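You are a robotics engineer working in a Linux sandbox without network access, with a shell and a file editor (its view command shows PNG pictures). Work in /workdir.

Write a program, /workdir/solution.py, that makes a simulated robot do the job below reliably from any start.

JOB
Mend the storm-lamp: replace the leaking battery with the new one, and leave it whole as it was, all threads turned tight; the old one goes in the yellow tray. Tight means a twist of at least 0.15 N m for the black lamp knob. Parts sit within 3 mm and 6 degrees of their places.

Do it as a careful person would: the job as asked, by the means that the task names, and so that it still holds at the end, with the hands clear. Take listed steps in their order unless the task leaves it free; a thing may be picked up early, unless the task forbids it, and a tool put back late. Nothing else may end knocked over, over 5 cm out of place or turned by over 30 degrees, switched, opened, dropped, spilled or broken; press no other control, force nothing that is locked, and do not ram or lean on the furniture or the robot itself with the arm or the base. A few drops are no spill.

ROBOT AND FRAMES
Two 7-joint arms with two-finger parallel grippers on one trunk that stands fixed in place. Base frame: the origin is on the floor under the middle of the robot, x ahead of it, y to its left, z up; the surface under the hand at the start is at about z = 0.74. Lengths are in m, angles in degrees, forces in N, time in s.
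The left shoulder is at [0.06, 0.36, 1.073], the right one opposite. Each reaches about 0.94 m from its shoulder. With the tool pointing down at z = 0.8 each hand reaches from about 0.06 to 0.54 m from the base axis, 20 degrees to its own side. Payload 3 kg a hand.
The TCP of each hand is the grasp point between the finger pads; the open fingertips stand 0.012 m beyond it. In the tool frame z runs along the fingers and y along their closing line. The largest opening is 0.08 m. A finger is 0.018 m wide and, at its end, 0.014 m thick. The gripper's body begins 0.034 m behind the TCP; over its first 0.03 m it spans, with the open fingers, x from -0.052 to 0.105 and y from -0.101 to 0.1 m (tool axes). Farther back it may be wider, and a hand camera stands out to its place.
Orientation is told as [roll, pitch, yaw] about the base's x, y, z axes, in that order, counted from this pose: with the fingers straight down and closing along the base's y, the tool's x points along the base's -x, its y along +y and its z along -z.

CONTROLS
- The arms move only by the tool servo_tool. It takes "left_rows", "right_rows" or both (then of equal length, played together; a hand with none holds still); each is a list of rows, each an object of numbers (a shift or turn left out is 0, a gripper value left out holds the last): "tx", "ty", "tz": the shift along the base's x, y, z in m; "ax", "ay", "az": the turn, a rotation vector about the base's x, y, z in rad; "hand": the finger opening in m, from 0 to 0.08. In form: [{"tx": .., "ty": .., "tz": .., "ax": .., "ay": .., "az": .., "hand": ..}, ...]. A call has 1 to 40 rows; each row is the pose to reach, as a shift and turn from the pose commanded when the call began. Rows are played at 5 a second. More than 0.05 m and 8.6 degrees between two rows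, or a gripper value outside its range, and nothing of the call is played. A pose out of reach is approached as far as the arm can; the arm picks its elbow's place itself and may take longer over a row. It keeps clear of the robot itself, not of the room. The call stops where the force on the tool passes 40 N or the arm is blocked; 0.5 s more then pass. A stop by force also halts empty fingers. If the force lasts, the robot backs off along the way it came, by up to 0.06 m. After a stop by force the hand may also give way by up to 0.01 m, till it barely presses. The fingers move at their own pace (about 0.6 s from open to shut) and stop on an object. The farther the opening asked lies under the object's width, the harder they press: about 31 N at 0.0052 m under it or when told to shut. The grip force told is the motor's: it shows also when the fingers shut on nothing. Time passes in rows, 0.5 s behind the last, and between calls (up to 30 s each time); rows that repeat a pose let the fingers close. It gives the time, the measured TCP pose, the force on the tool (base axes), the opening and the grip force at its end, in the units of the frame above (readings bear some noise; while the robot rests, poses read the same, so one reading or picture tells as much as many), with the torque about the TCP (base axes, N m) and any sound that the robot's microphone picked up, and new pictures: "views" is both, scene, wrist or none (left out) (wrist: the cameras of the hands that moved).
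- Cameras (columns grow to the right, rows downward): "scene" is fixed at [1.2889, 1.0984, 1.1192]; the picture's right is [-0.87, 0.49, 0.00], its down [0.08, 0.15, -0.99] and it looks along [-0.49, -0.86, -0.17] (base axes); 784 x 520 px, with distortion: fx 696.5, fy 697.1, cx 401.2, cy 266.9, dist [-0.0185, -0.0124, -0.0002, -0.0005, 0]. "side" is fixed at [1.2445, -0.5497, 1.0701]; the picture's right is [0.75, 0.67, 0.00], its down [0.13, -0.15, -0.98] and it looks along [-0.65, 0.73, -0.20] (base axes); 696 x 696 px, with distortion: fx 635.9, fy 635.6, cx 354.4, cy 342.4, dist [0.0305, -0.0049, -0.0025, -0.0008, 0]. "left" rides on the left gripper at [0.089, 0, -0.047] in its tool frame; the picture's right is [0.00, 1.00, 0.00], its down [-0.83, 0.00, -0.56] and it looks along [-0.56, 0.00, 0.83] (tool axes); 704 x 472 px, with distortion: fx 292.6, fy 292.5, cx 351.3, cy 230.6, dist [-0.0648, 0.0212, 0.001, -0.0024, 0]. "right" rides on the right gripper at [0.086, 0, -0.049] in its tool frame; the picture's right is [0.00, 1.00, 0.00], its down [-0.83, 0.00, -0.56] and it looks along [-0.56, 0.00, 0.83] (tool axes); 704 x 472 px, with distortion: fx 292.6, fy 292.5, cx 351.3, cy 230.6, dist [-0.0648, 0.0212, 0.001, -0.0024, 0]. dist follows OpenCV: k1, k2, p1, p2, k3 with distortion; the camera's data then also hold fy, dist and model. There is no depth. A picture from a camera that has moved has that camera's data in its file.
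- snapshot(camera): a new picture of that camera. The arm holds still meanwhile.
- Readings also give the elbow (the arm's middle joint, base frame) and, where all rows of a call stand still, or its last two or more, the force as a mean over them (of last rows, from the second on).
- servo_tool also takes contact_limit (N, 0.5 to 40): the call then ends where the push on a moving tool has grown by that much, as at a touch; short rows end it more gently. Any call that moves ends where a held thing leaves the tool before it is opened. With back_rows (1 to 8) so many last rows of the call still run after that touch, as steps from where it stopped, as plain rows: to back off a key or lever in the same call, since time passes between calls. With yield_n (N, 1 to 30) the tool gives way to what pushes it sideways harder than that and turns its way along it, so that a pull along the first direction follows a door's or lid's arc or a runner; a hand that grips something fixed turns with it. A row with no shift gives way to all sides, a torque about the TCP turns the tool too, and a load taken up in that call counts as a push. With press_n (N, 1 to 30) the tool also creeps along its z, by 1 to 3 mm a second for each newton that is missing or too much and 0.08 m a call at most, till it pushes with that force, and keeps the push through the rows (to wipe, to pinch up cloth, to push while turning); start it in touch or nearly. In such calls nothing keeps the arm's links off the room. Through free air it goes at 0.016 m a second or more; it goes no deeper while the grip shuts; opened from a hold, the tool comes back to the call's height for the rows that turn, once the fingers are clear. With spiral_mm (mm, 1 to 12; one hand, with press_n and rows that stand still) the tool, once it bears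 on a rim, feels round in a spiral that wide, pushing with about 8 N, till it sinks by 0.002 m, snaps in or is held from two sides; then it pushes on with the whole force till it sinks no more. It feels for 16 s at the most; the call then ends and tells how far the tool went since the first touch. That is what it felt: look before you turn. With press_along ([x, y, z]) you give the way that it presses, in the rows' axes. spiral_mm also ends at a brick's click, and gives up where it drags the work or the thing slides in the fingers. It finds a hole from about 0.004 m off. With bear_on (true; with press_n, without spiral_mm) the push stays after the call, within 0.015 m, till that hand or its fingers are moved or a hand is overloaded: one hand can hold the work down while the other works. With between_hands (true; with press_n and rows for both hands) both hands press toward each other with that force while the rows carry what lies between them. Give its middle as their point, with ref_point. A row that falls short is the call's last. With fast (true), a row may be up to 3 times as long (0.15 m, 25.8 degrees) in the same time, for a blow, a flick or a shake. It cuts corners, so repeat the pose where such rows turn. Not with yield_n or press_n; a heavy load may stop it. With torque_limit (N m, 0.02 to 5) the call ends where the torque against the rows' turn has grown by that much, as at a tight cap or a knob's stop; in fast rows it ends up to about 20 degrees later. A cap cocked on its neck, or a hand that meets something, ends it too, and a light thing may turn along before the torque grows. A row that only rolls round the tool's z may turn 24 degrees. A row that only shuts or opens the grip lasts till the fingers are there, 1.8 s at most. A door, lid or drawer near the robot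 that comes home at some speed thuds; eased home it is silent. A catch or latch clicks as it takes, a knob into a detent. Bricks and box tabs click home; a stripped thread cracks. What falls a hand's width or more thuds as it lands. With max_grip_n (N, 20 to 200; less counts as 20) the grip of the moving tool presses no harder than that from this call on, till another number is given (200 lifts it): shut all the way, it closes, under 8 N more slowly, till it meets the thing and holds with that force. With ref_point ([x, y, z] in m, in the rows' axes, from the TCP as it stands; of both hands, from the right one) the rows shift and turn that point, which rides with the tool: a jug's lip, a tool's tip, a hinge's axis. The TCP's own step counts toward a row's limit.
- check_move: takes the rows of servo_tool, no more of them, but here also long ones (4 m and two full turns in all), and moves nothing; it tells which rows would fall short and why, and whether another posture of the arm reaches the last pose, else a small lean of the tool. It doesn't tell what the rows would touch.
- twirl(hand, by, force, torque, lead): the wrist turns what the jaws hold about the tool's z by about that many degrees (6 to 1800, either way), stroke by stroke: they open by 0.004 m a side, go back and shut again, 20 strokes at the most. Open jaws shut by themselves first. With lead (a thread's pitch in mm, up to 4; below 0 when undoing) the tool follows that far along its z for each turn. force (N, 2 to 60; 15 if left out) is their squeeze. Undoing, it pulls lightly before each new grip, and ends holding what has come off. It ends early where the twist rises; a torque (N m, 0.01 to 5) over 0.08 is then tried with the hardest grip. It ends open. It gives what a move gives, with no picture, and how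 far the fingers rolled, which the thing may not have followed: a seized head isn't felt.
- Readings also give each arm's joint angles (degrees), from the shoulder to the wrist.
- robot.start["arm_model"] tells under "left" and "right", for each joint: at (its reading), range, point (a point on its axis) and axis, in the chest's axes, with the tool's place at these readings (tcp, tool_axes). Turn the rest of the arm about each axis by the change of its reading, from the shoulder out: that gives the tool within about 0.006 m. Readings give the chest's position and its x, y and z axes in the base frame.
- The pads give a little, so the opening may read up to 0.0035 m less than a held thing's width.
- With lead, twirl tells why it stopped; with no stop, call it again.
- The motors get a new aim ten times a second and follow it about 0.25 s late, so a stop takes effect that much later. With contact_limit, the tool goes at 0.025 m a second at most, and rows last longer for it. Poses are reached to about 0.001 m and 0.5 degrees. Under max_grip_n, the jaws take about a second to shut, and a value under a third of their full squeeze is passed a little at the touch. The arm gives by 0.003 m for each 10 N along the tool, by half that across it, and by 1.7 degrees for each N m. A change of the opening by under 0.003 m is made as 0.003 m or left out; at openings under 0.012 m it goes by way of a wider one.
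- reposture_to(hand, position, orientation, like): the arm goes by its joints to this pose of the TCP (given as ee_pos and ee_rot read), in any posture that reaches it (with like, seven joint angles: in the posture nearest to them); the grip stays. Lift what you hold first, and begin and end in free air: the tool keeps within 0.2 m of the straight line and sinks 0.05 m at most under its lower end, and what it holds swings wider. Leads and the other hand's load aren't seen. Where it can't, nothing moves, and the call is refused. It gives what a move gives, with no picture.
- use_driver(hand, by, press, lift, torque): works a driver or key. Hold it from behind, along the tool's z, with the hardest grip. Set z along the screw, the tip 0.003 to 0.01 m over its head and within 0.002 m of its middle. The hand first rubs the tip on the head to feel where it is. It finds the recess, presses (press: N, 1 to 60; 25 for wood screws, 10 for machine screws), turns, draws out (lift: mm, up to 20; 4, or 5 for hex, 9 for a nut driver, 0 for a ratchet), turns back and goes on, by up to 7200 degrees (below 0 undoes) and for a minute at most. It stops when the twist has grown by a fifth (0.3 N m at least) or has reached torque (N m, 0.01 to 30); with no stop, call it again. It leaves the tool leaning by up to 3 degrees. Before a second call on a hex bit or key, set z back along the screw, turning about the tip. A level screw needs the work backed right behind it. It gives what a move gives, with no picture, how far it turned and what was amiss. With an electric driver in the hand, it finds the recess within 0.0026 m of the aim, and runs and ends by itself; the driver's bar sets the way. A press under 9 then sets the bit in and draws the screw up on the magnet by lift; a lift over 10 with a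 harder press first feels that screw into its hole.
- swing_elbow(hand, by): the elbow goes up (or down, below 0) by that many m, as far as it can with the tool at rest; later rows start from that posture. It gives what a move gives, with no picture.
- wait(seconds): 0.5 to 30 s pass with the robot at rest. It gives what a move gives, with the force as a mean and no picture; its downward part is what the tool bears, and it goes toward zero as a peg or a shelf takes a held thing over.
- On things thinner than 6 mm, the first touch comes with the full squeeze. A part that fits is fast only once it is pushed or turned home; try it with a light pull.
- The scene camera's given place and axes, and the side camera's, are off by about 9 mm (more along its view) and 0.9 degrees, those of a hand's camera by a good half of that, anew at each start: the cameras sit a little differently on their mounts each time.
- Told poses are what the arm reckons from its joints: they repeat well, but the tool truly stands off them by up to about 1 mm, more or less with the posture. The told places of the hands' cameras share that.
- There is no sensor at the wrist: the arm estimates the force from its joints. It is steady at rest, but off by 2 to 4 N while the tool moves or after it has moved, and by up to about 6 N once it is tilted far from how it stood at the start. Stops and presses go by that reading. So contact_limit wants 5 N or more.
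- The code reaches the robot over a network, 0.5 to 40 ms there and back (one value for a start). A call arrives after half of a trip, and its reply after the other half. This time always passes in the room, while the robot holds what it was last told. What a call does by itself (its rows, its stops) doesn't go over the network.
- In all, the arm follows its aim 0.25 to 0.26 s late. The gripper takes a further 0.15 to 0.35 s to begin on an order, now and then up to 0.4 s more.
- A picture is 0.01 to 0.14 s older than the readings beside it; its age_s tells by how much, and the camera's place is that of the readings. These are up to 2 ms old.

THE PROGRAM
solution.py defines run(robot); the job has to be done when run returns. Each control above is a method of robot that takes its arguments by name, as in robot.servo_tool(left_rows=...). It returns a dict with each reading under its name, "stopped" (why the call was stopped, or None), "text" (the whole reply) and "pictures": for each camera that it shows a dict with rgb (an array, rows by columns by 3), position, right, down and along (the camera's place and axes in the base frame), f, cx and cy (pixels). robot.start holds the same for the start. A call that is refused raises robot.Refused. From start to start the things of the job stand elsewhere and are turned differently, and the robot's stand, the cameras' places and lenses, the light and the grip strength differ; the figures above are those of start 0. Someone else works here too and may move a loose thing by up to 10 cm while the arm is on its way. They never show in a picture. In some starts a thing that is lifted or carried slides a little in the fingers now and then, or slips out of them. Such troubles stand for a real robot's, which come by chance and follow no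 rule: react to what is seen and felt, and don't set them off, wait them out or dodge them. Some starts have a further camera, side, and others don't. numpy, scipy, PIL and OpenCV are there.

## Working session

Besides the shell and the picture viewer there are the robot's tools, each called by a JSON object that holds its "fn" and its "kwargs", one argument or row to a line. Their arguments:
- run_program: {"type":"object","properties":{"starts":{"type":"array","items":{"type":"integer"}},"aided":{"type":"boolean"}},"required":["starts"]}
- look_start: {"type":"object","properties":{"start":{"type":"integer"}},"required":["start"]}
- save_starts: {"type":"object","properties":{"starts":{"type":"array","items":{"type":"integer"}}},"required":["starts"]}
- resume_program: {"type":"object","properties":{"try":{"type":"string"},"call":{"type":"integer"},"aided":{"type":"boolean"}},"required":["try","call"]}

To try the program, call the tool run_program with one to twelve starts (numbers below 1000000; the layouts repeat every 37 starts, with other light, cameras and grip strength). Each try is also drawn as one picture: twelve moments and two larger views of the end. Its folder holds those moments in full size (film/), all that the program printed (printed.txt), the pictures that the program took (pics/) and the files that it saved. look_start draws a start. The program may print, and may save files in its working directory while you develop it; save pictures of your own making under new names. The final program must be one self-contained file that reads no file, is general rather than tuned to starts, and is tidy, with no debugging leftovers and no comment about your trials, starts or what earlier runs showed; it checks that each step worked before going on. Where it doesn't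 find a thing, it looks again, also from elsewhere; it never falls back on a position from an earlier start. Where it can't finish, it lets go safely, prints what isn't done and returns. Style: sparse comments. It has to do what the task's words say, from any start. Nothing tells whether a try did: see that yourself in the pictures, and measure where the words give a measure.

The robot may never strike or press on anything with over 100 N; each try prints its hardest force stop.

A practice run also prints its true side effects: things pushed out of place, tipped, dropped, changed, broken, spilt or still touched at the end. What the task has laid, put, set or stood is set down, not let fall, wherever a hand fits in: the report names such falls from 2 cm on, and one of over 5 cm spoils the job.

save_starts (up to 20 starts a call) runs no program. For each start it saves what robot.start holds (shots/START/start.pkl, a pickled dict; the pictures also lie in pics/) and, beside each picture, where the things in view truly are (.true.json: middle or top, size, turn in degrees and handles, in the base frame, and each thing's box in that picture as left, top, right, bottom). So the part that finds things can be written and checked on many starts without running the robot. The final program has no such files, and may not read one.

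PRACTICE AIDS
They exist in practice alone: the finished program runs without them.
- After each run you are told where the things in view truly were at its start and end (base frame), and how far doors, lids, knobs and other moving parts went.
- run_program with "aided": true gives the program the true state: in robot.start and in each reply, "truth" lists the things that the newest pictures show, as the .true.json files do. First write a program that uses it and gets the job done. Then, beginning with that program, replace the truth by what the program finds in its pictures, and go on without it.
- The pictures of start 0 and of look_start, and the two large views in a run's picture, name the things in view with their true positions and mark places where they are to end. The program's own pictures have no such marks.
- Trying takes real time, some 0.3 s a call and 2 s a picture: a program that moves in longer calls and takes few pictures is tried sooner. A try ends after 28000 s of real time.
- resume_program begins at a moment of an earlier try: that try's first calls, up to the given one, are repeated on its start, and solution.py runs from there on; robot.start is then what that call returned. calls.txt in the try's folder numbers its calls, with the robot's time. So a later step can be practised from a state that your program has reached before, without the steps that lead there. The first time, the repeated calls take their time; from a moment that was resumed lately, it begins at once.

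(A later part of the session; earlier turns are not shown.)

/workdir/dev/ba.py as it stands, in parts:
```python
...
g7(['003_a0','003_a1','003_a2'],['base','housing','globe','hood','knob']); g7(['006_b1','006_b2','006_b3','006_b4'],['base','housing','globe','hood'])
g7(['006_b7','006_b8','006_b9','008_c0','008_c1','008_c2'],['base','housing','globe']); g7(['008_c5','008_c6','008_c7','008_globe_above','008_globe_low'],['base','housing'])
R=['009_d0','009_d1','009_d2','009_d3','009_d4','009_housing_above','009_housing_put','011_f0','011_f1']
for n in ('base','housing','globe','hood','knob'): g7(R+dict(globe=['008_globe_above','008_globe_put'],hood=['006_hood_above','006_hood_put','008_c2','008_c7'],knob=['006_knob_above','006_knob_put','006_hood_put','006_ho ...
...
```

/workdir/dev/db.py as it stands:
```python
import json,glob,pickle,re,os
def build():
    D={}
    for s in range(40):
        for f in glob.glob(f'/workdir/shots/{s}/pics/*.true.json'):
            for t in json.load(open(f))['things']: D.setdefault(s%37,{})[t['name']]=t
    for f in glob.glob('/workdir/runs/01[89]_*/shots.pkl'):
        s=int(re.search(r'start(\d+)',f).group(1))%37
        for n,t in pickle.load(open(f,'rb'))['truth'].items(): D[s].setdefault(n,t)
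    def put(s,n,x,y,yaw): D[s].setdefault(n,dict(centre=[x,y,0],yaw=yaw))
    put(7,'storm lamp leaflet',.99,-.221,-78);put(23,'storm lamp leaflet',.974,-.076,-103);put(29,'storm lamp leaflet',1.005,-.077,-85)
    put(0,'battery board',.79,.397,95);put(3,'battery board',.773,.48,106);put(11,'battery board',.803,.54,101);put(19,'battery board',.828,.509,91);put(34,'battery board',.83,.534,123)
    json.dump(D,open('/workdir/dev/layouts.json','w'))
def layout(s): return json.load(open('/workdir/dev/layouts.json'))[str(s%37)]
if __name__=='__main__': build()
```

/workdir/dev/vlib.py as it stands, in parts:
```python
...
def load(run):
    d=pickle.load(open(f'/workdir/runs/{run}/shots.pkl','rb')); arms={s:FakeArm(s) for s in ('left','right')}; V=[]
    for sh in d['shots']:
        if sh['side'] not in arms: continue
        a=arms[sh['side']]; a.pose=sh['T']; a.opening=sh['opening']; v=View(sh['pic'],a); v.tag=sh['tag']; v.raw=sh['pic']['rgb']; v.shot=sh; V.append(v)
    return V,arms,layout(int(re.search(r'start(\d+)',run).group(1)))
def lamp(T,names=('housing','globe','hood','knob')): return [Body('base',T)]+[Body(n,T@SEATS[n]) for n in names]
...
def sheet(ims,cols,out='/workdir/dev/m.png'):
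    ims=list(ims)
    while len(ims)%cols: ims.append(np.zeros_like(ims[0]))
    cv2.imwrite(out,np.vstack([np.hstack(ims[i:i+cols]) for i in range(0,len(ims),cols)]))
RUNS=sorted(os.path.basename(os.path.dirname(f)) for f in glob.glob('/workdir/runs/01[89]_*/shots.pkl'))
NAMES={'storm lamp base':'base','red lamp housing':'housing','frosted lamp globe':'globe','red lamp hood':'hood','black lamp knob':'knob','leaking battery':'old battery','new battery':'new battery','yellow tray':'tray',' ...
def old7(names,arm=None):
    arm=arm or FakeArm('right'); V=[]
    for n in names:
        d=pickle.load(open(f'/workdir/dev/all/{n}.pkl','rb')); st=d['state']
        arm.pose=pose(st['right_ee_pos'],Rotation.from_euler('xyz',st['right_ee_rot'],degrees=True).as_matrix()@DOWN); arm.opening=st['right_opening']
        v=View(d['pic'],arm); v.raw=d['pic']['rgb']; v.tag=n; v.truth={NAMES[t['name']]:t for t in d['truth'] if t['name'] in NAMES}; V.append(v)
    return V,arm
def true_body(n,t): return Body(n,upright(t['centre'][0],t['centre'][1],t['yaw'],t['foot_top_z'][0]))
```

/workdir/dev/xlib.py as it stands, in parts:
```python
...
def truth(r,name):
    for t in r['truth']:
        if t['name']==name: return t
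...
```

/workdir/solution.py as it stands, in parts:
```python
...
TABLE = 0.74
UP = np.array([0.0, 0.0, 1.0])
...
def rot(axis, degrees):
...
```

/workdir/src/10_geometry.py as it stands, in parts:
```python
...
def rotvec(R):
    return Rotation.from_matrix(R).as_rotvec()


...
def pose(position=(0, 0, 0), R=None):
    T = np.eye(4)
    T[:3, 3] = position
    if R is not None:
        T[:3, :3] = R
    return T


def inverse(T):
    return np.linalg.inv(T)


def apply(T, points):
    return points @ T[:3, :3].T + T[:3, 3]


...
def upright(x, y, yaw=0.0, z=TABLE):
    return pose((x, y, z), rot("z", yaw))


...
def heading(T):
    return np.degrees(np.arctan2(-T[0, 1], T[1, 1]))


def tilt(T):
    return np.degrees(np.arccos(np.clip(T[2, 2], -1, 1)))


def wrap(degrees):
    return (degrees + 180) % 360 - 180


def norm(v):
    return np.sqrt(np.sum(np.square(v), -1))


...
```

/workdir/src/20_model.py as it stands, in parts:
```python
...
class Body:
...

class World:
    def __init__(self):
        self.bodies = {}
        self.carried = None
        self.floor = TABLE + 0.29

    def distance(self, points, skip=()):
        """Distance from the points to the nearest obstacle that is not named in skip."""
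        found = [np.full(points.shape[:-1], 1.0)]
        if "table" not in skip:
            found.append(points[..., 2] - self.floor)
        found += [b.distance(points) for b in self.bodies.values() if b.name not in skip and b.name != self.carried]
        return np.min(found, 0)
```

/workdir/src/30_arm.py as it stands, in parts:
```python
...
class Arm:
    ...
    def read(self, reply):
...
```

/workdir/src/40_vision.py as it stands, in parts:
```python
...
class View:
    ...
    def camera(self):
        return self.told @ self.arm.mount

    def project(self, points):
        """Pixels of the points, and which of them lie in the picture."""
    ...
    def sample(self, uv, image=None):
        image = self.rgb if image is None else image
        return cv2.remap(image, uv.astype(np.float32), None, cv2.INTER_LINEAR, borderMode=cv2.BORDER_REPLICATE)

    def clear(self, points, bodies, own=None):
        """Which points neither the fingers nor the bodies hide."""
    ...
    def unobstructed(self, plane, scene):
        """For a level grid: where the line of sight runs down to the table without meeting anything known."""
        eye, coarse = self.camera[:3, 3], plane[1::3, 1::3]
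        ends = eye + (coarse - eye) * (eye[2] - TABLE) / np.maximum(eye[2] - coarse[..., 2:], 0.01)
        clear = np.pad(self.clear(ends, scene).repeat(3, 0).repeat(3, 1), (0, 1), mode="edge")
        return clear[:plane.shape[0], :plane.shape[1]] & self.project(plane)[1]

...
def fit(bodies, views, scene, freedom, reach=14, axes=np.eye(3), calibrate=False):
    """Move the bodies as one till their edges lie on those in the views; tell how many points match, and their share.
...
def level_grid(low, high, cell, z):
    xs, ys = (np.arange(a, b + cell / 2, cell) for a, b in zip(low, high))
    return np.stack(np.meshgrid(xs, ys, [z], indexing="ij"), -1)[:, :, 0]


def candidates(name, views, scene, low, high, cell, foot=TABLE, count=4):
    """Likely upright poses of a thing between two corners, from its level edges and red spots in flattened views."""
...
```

```bash
cd /workdir/dev; cat > v2.py <<'E'
from vlib import *
for run in RUNS:
    V,arms,th=load(run); K=[v for v in V if v.tag=='calib']; a=K[0].arm
    c=np.array(th['storm lamp base']['centre'][:2]); L=lamp(upright(*(c+[0.005,-0.006]))); t0=time.time()
    S=[v for v in V if v.arm is a]; far=[v for v in S if v.tag!='calib']
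    q=fit(L,S,[],(.02,.02,0,0,0,0),30,calibrate=True); a.doubt=0.002
    q=fit(L,S,[],(.02,.02,0,0,0,0),6,calibrate=True); t=time.time()-t0
    M=a.mount.copy(); ref=L[0].pose.copy()
    def tcp_err(m):  # error of a point seen at the TCP
        p=np.array([0,0.0,0.02]); cam=inverse(K[0].tool)@K[0].told
        return ((apply(cam@m@inverse(M)@inverse(cam),p)-p)*1000).round(1)
    print(run,len(K),'err',(L[0].xy-c)*1000,'mount',M[:3,3]*1000,np.degrees(rotvec(M[:3,:3])),np.round(q,2),round(t,1),'uncal',tcp_err(np.eye(4)))
    a.mount=np.eye(4); q=fit(lamp(ref),far,[],(0,0,0,0,0,0),12,calibrate=True); print('     far only',tcp_err(a.mount),np.round(q,2),end='')
    vert=[v for v in K if abs(tilt(v.tool)-180)<11]
    a.mount=np.eye(4); L=lamp(upright(*(c+[0.005,-0.006])))
    for r in (30,6): q=fit(L,far+vert[:3],[],(.02,.02,0,0,0,0),r,calibrate=True)
    print('   vertical',len(vert[:3]),tcp_err(a.mount),(L[0].xy-ref[:2,3])*1000,np.round(q,2))
E
python v2.py
```

```text
018_start5 6 err [ 0.93 -0.2 ] mount [-3.23  1.44  6.4 ] [-0.59 -0.05 -0.39] [1416.81    0.79] 0.6 uncal [ 5.4  3.1 -3.7]
     far only [-0.6  0.5  0.2] [391.02   0.66]   vertical 3 [0.  0.2 0. ] [0.16 0.06] [932.52   0.77]
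019_start111 6 err [-0.26 -1.34] mount [ 3.26  0.57 20.94] [-0.21  0.58  0.06] [1498.65    0.83] 0.6 uncal [ 12.4  -4.1 -16.8]
     far only [ 0.5  1.5 -0.5] [492.75   0.83]   vertical 3 [ 0.3 -0.1 -0. ] [0.02 0.29] [1019.73    0.84]
019_start114 6 err [0.92 0.97] mount [-3.2   1.55  5.42] [-0.07  0.37 -0.08] [1312.      0.79] 0.7 uncal [ 4.4  2.5 -3.5]
     far only [-0.2  1.1  0.2] [316.32   0.67]   vertical 3 [-0.2  0.1  0. ] [-0.07 -0.01] [833.68   0.76]
019_start118 6 err [-0.62  0.49] mount [ 5.59  2.31 -9.91] [-0.13  0.03 -0.43] [1531.      0.87] 0.7 uncal [-3.4 -5.9  9.7]
     far only [-0.6 -1.1  0.7] [461.65   0.83]   vertical 3 [ 0.  -0.1  0.1] [ 0.05 -0.06] [1028.77    0.86]
019_start122 6 err [0.52 0.31] mount [-0.95  0.2   1.63] [-0.03 -0.56  0.08] [1501.56    0.85] 0.7 uncal [ 1.1  2.  -1.2]
     far only [-0.5  0.2  0.1] [435.05   0.8 ]   vertical 3 [-0.1 -0.2 -0. ] [-0.13  0.01] [997.67   0.84]
019_start124 6 err [ 0.67 -0.46] mount [1.92 5.39 2.48] [0.16 0.74 0.29] [1482.91    0.86] 0.7 uncal [ 5.7 -3.1  0.7]
     far only [0.4 0.4 0.4] [462.42   0.84]   vertical 3 [ 0.1 -0.  -0.1] [-0.01  0.04] [980.72   0.85]
019_start130 3 err [ 0.29 -2.32] mount [-3.53  1.22  4.16] [-0.28 -0.03  0.64] [934.06   0.85] 0.5 uncal [ 3.7  3.9 -2.3]
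     far only [-0.5  0.2 -0.4] [479.3    0.82]   vertical 2 [-0.1  0.   0.2] [0.01 0.08] [834.09   0.85]
019_start134 6 err [ 1.9  -1.04] mount [-0.86  0.99 -7.51] [-0.38  0.25 -0.26] [1494.2     0.83] 0.7 uncal [-2.9  0.2  7.4]
     far only [-0.1 -0.4 -0.1] [480.54   0.83]   vertical 3 [-0.3  0.  -0.1] [-0.12  0.3 ] [1040.89    0.85]
019_start137 6 err [-0.99 -0.55] mount [ 2.13 -5.04 -7.56] [0.08 0.43 0.66] [1546.43    0.88] 0.7 uncal [-8.5 -2.6  3.3]
     far only [-0.1  0.   0.5] [427.54   0.84]   vertical 3 [ 0.1  0.1 -0.1] [0.15 0.14] [1021.81    0.87]
019_start140 6 err [-0.35 -1.04] mount [ 0.1  -2.48  1.66] [0.01 0.57 0.07] [1558.19    0.83] 0.8 uncal [-1.1 -1.1 -2.8]
     far only [0.6 0.4 0.1] [493.93   0.81]   vertical 3 [ 0.  -0.  -0.2] [0.01 0.09] [1052.4     0.82]
019_start145 5 err [-0.38 -0.69] mount [ 3.14  6.34 -0.93] [0.5  0.42 0.12] [1257.4     0.81] 0.7 uncal [ 4.1 -3.9  3.6]
     far only [ 0.5 -1.1  0.7] [460.32   0.77]   vertical 3 [-0.1 -0.  -0.1] [-0.03 -0.07] [954.02   0.79]
```

```bash
cd /workdir/dev; cat > tx.py <<'E'
from vlib import *
ims=[]
def top(v,b):
    g=level_grid((-.016,-.023),(.016,.023),.0002,0.034)[:,::-1].swapaxes(0,1)
    return (v.sample(v.project(apply(b.pose,g))[0])[...,::-1]**0.7*255).astype(np.uint8)
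V,a=old7(['008_globe_low','008_c6','008_globe_above','009_d0']); a.mount=pickle.load(open('m7.pkl','rb'))
for v in V:
    b=true_body('new battery',v.truth['new battery']); print(fit([b],[v],[],(.003,.003,0,0,0,2),6)); ims.append(top(v,b))
for v in V[3:]+old7(['009_d1','009_housing_above'],a)[0]:
    b=true_body('old battery',v.truth['old battery']); print(fit([b],[v],[],(.003,.003,0,0,0,2),6),b.pose[:3,3],v.truth['old battery'],v.truth['base']); ims.append(top(v,b))
sheet([cv2.resize(i,None,fx=1.6,fy=1.6) for i in ims],7)
E
python tx.py
```

```text
(np.float64(43.41599964061333), np.float64(0.7235999940102221))
(np.float64(29.65176527948264), np.float64(0.8236601466522955))
(np.float64(38.23640556336571), np.float64(0.7803348074156267))
(np.float64(22.972959709291832), np.float64(0.8508503596034012))
(np.float64(23.04877563471455), np.float64(0.9603656514464395)) [ 0.71 -0.16  0.77] {'name': 'leaking battery', 'centre': [0.707, -0.156, 0.783], 'size': [0.026, 0.04, 0.034], 'yaw': -49.0, 'tilt': 0, 'foot_top_z': [0.766, 0.8]} {'name': 'storm lamp base', 'centre': [0.691, -0.138, 0.831], 'size': [0.118, 0.118, 0.182], 'yaw': -49.0, 'tilt': 0, 'foot_top_z': [0.74, 0.922]}
(np.float64(35.157563235089064), np.float64(0.837084838930692)) [ 0.71 -0.16  0.77] {'name': 'leaking battery', 'centre': [0.707, -0.156, 0.783], 'size': [0.026, 0.04, 0.034], 'yaw': -49.0, 'tilt': 0, 'foot_top_z': [0.766, 0.8]} {'name': 'storm lamp base', 'centre': [0.691, -0.138, 0.831], 'size': [0.118, 0.118, 0.182], 'yaw': -49.0, 'tilt': 0, 'foot_top_z': [0.74, 0.922]}
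(np.float64(32.839570265690824), np.float64(0.7463538696747914)) [ 0.71 -0.16  0.77] {'name': 'leaking battery', 'centre': [0.707, -0.156, 0.783], 'size': [0.026, 0.04, 0.034], 'yaw': -49.0, 'tilt': 0, 'foot_top_z': [0.766, 0.8]} {'name': 'storm lamp base', 'centre': [0.691, -0.138, 0.831], 'size': [0.118, 0.118, 0.182], 'yaw': -49.0, 'tilt': 0, 'foot_top_z': [0.74, 0.922]}
```

View /workdir/dev/m.png

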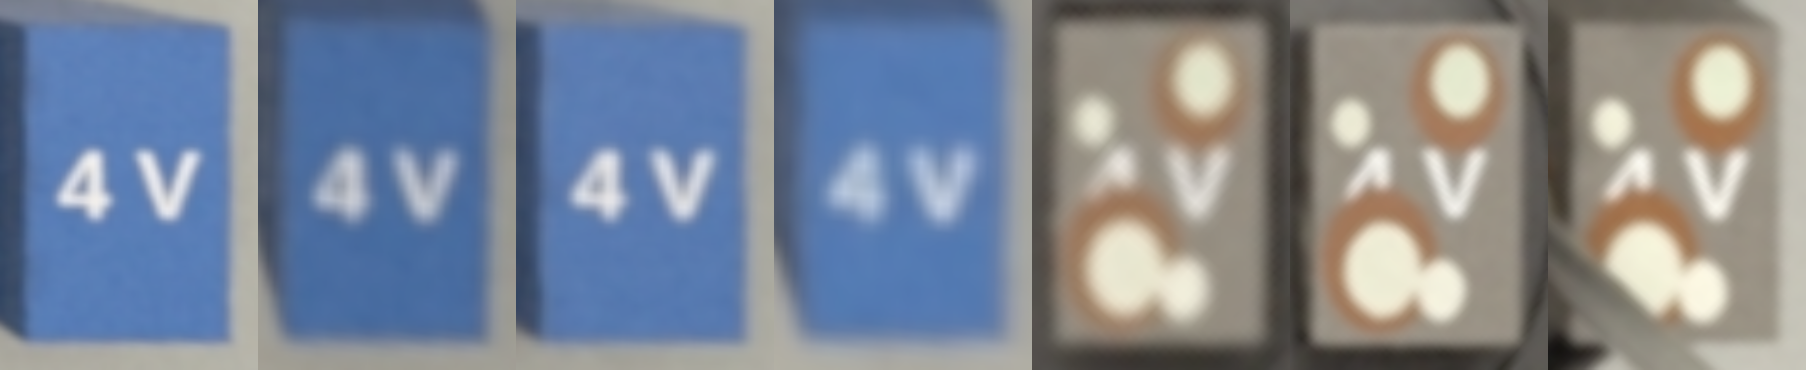

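```bash
cd /workdir && cat >> src/40_vision.py <<'E'


VOLTAGE_PRINT = [[(-3.8, -4.3), (-3.8, 4.1), (-8.5, -2), (-2.3, -2)], [(2, 4.1), (5, -4.3), (8.2, 4.1)]]


def print_match(battery, view):
    """How well the "4 V" on a battery's top matches, if it reads along the battery's x."""
    cell = 0.0005
    top = apply(battery.pose, level_grid((-0.013, -0.009), (0.013, 0.009), cell, battery.shape.height))
    uv, inside = view.project(top)
    if not np.all(inside & view.clear(top, [])):
        return 0.0
    strokes = np.zeros((43, 27), np.float32)
    for line in VOLTAGE_PRINT:
        cv2.polylines(strokes, [np.round(np.array(line)[:, ::-1] / 1000 / cell + [13, 21]).astype(np.int32)], False, 1, 2)
    strokes = cv2.GaussianBlur(strokes, (0, 0), 1.3)
    return cv2.matchTemplate(view.sample(uv)[..., 0].copy(), strokes, cv2.TM_CCOEFF_NORMED).max()


def plainness(view, scene):
    """For each pixel, whether it has the colour of the bare table."""
    grid = level_grid((0.5, -0.5), (1.0, 0.5), 0.01, TABLE)
    usual = np.median(view.sample(view.project(grid)[0])[view.unobstructed(grid, scene)], 0)
    relative = cv2.GaussianBlur(view.rgb, (0, 0), 1) / usual
    level = relative.mean(-1)
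    return ((np.ptp(relative, axis=-1) < 0.17 * level + 0.03) & (level > 0.42)).astype(np.uint8)


def map_table(world, views):
    """Find where the table is bare, and carve out the heaps of whatever else lies on it."""
    scene = list(world.bodies.values())
    grid = level_grid(world.LOW, world.HIGH, world.CELL, TABLE)
    masks = [plainness(view, scene) for view in views]

    def votes(z, grow):
        seen = np.array([view.unobstructed(grid + z * UP, scene) for view in views])
        plain = [view.sample(view.project(grid + z * UP)[0], cv2.erode(mask, np.ones((grow, grow), np.uint8)))
                 for view, mask in zip(views, masks)]
        return seen.sum(0), (seen * plain).sum(0)

    seen, plain = votes(0, 1)
    patches = ndimage.label(ndimage.binary_opening((plain >= 2) & (plain >= 0.6 * seen), iterations=2))[0]
    bare = patches == np.argmax(np.bincount(patches.ravel())[1:]) + 1
    top = cv2.fillConvexPoly(np.zeros(bare.shape, np.uint8), cv2.convexHull(np.argwhere(bare)[:, ::-1].astype(np.int32)), 1)
    known = np.min([body.distance(grid) for body in scene], 0) < 0.02
    layers = [ndimage.binary_erosion(top, iterations=2) & (seen >= 2) & (plain <= 0.2 * seen) & ~known]
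    for z in np.arange(1, 30) * world.CELL:
        seen, plain = votes(z, 3) if layers[-1].any() else (0, 0)
        layers.append(ndimage.binary_opening(layers[-1] & (seen >= 1) & (plain == 0)))
    world.room = (ndimage.distance_transform_edt(bare) - 0.5) * world.CELL
    world.heaps = (ndimage.distance_transform_edt(~np.stack(layers, -1)) - 1) * world.CELL if layers[1].any() else None
    world.floor = TABLE
E
python - <<'E'
s=open('/workdir/src/20_model.py').read()
a=s.index('class World:')
s=s[:a]+'''class World:
    """The known things, and maps of the table: how much bare room each cell has, and how far other heaps are."""
    LOW, HIGH, CELL = np.array([0.2, -0.8]), np.array([1.25, 0.8]), 0.01

    def __init__(self):
        self.bodies = {}
        self.floor = TABLE + 0.29
        self.room = self.heaps = None

    def others(self, *names):
        return [body for body in self.bodies.values() if body.name not in names]

    def distance(self, points, skip=()):
        """Distance from the points to the nearest obstacle that is not named in skip."""
        found = [body.distance(points) for body in self.others(*skip)]
        found.append(np.full(points.shape[:-1], 1.0) if "table" in skip else points[..., 2] - self.floor)
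        if self.heaps is not None:
            cells = np.moveaxis(points - np.r_[self.LOW, TABLE], -1, 0) / self.CELL
            found.append(ndimage.map_coordinates(self.heaps, cells, order=1, cval=1.0))
        return np.min(found, 0)
'''
open('/workdir/src/20_model.py','w').write(s)
E
cd dev; cat > v3.py <<'E'
from vlib import *
ims=[]
for run in RUNS:
    V,arms,th=load(run); K=[v for v in V if v.tag=='calib'][2:5]; a=[v for v in V if v.tag=='calib'][0].arm; V=[v for v in V if v.tag!='calib']+K
    c=np.array(th['storm lamp base']['centre'][:2]); L=lamp(upright(*(c+[0.005,-0.006])))
    for r in (30,6): fit(L,[v for v in V if v.arm is a],[],(.02,.02,0,0,0,0),r,calibrate=True)
    fit(L,[v for v in V if v.arm is not a],[],(0,)*6,12,calibrate=True)
    for x in arms.values(): x.doubt=.003
    out=[]
    for n,tn,cell,fr,mod,cnt in (('leaflet','storm lamp leaflet',.008,12,360,1),('tray','yellow tray',.005,8,180,3),('board','battery board',.005,8,180,3),('new battery','new battery',.004,6,180,4)):
        res=[]
        for T in candidates(n,V,L,(0.3,-0.6),(1.15,0.7),cell,count=cnt):
            B=[Body(n,T)]; nb=n=='new battery'; q=fit(B,V,L,(.02,.02,0.005*nb,10*nb,10*nb,5),fr); res.append((q,B))
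        q,B=max(res,key=lambda r:r[0][0]); L=L+B; t=th.get(tn); b=B[0]
        if t: out.append((n,((apply(b.pose,b.shape.height/2*UP)-t['centre'])*1000).round()[:2+nb].tolist(),round((heading(b.pose)-t['yaw']+mod/2)%mod-mod/2),round(tilt(b.pose)),t.get('tilt'),round(q[0]),round(float(q[1]),2)))
    print(run,out)
    if abs(wrap(heading(b.pose)-t['yaw']))>90: b.pose=b.pose@pose(R=rot('z',180))
    f=Body(n,b.pose@pose(R=rot('z',180)))
    print('    text',[(round(norm(v.camera[:3,3]-b.pose[:3,3]),2).item(),round(float(print_match(b,v)),2),round(float(print_match(f,v)),2)) for v in V if print_match(b,v)])
    w=World(); w.bodies={b.name:b for b in L}; t0=time.time(); map_table(w,V); 
    h=np.zeros(w.room.shape) if w.heaps is None else (w.heaps<-0.005).sum(-1)*.01
    im=np.zeros(w.room.shape+(3,),np.uint8); im[w.room>0]=(120,120,120); im[w.room>.07]=(200,200,200); im[h>0]=0; im[...,2][h>0]=(80+h*1100).clip(0,255)[h>0]
    g=level_grid(w.LOW,w.HIGH,w.CELL,TABLE+.003); im[np.min([b.distance(g) for b in L],0)<0]=(255,100,0)
    im=cv2.resize(im,None,fx=3,fy=3,interpolation=cv2.INTER_NEAREST); cv2.putText(im,f"{run} h{h.max():.2f} {time.time()-t0:.1f}s",(3,14),0,.5,(0,255,0),1); ims.append(im)
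sheet(ims,4)
E
python v3.py
```

```text
018_start5 [('leaflet', [0.0, 7.0], 0, 0, 0, 310, 0.67), ('tray', [-2.0, -0.0], -1, 0, 0, 189, 0.76), ('board', [0.0, -0.0], 0, 0, 0, 239, 0.83), ('new battery', [1.0, 1.0, -1.0], -2, 13, 14, 115, 0.9)]
    text [(0.81, 0.25, 0.1), (0.6, 0.1, 0.14), (0.77, 0.27, 0.35), (1.11, 0.37, 0.23), (0.61, 0.77, 0.65), (0.53, 0.85, 0.69), (0.71, 0.56, 0.46), (0.32, 0.93, 0.75), (0.37, 0.93, 0.78)]
019_start111 [('leaflet', [1.0, -2.0], 0, 0, 0, 442, 0.72), ('tray', [-2.0, 0.0], 0, 0, 0, 262, 0.75), ('board', [-1.0, -2.0], 0, 0, 0, 301, 0.81), ('new battery', [-0.0, -0.0, -2.0], 0, 12, 14, 103, 0.84)]
    text [(0.49, 0.86, 0.74), (0.72, 0.72, 0.66), (0.55, 0.88, 0.75), (0.49, 0.86, 0.74), (0.63, 0.8, 0.71), (0.41, 0.91, 0.77)]
019_start114 [('leaflet', [1.0, -1.0], 0, 0, 0, 357, 0.72), ('tray', [-0.0, 0.0], 0, 0, 0, 235, 0.78), ('board', [1.0, 0.0], 0, 0, 0, 230, 0.88), ('new battery', [3.0, 5.0, -6.0], 16, 9, 18, 42, 0.58)]
    text [(0.58, 0.1, 0.05), (0.85, -0.18, -0.04), (0.66, 0.2, 0.42), (0.51, 0.45, 0.58), (0.65, 0.57, 0.56), (0.58, -0.11, 0.08)]
019_start118 [('leaflet', [1.0, 2.0], 1, 0, 0, 547, 0.82), ('tray', [-1.0, 0.0], 0, 0, 0, 263, 0.85), ('board', [-1.0, 1.0], 0, 0, 0, 322, 0.94), ('new battery', [0.0, 1.0, -0.0], 1, 0, 0, 150, 0.9)]
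    text [(0.56, 0.81, 0.73), (0.74, 0.68, 0.64), (0.71, 0.76, 0.65), (1.05, 0.25, 0.27), (0.59, 0.88, 0.75), (0.55, 0.88, 0.78), (0.72, 0.67, 0.58), (0.41, 0.94, 0.75), (0.42, 0.96, 0.76)]
019_start122 [('leaflet', [0.0, -1.0], 1, 0, 0, 559, 0.75), ('tray', [-0.0, -0.0], -1, 0, 0, 241, 0.75), ('board', [-0.0, -1.0], 0, 0, 0, 291, 0.97), ('new battery', [0.0, 1.0, 0.0], 0, 2, 0, 154, 0.94)]
    text [(0.72, 0.76, 0.66), (0.58, 0.8, 0.69), (0.75, 0.77, 0.64), (0.61, 0.87, 0.73), (0.53, 0.87, 0.78), (0.71, 0.6, 0.68), (0.35, 0.96, 0.74), (0.4, 0.94, 0.77)]
019_start124 [('leaflet', [-0.0, 2.0], 0, 0, 0, 409, 0.66), ('tray', [-3.0, 1.0], 0, 0, 0, 215, 0.81), ('board', [0.0, -0.0], 0, 0, 0, 403, 0.9), ('new battery', [1.0, -0.0, -0.0], 0, 1, 0, 144, 0.91)]
    text [(0.63, -0.0, 0.19), (0.5, 0.87, 0.75), (0.61, 0.79, 0.75), (0.93, 0.12, 0.23), (0.53, 0.88, 0.78), (0.58, 0.83, 0.76), (0.72, 0.64, 0.66), (0.35, 0.95, 0.78), (0.37, 0.95, 0.76)]
019_start130 [('leaflet', [1.0, -1.0], 1, 0, 0, 413, 0.79), ('tray', [-3.0, -0.0], 0, 0, 0, 187, 0.87), ('board', [1.0, -1.0], -1, 0, 0, 303, 0.99), ('new battery', [1.0, -2.0, 1.0], 3, 1, 0, 65, 0.91)]
    text [(0.77, 0.22, 0.17), (0.67, 0.81, 0.74), (1.17, 0.31, 0.34), (0.66, 0.84, 0.74), (0.56, 0.88, 0.78), (0.76, 0.78, 0.74), (0.36, 0.01, 0.02)]
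019_start134 [('leaflet', [-1.0, 1.0], 0, 0, 0, 637, 0.86), ('tray', [-1.0, -1.0], 0, 0, 0, 231, 0.81), ('board', [1.0, -0.0], -1, 0, 0, 322, 0.75), ('new battery', [2.0, -0.0, -2.0], 1, 2, 0, 128, 0.88)]
    text [(0.5, 0.86, 0.74), (0.74, 0.84, 0.74), (0.58, 0.92, 0.76), (0.5, 0.91, 0.77), (0.62, 0.79, 0.7), (0.39, 0.96, 0.73), (0.44, 0.93, 0.77)]
019_start137 [('leaflet', [-0.0, -1.0], 0, 0, 0, 416, 0.74), ('tray', [-1.0, 2.0], 0, 0, 0, 258, 0.79), ('board', [-1.0, -0.0], 0, 0, 0, 328, 0.96), ('new battery', [-0.0, 0.0, 1.0], -2, 2, 0, 153, 0.92)]
    text [(0.78, 0.56, 0.5), (0.52, 0.86, 0.73), (0.7, 0.62, 0.53), (1.04, 0.46, 0.39), (0.59, 0.84, 0.75), (0.58, 0.85, 0.74), (0.76, 0.78, 0.74), (0.42, 0.94, 0.74), (0.46, 0.94, 0.75)]
019_start140 [('leaflet', [-2.0, -2.0], 0, 0, 0, 555, 0.8), ('tray', [-2.0, -2.0], 0, 0, 0, 206, 0.84), ('board', [-1.0, -0.0], 0, 0, 0, 399, 0.93), ('new battery', [-0.0, -1.0, 0.0], 0, 1, 0, 180, 0.9)]
    text [(0.43, 0.86, 0.72), (0.7, 0.78, 0.68), (0.66, 0.8, 0.67), (0.93, 0.68, 0.58), (0.53, 0.85, 0.75), (0.52, 0.81, 0.73), (0.63, 0.75, 0.71), (0.39, 0.88, 0.75)]
019_start145 [('leaflet', [-0.0, -1.0], 0, 0, 0, 444, 0.63), ('board', [1.0, -0.0], 0, 0, 0, 327, 0.83), ('new battery', [-0.0, 0.0, -1.0], 0, 1, 0, 96, 0.89)]
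    text [(0.56, 0.57, 0.45), (0.86, 0.58, 0.48), (0.67, 0.72, 0.69), (0.53, 0.79, 0.68), (0.7, 0.4, 0.27), (0.42, 0.87, 0.77)]
```

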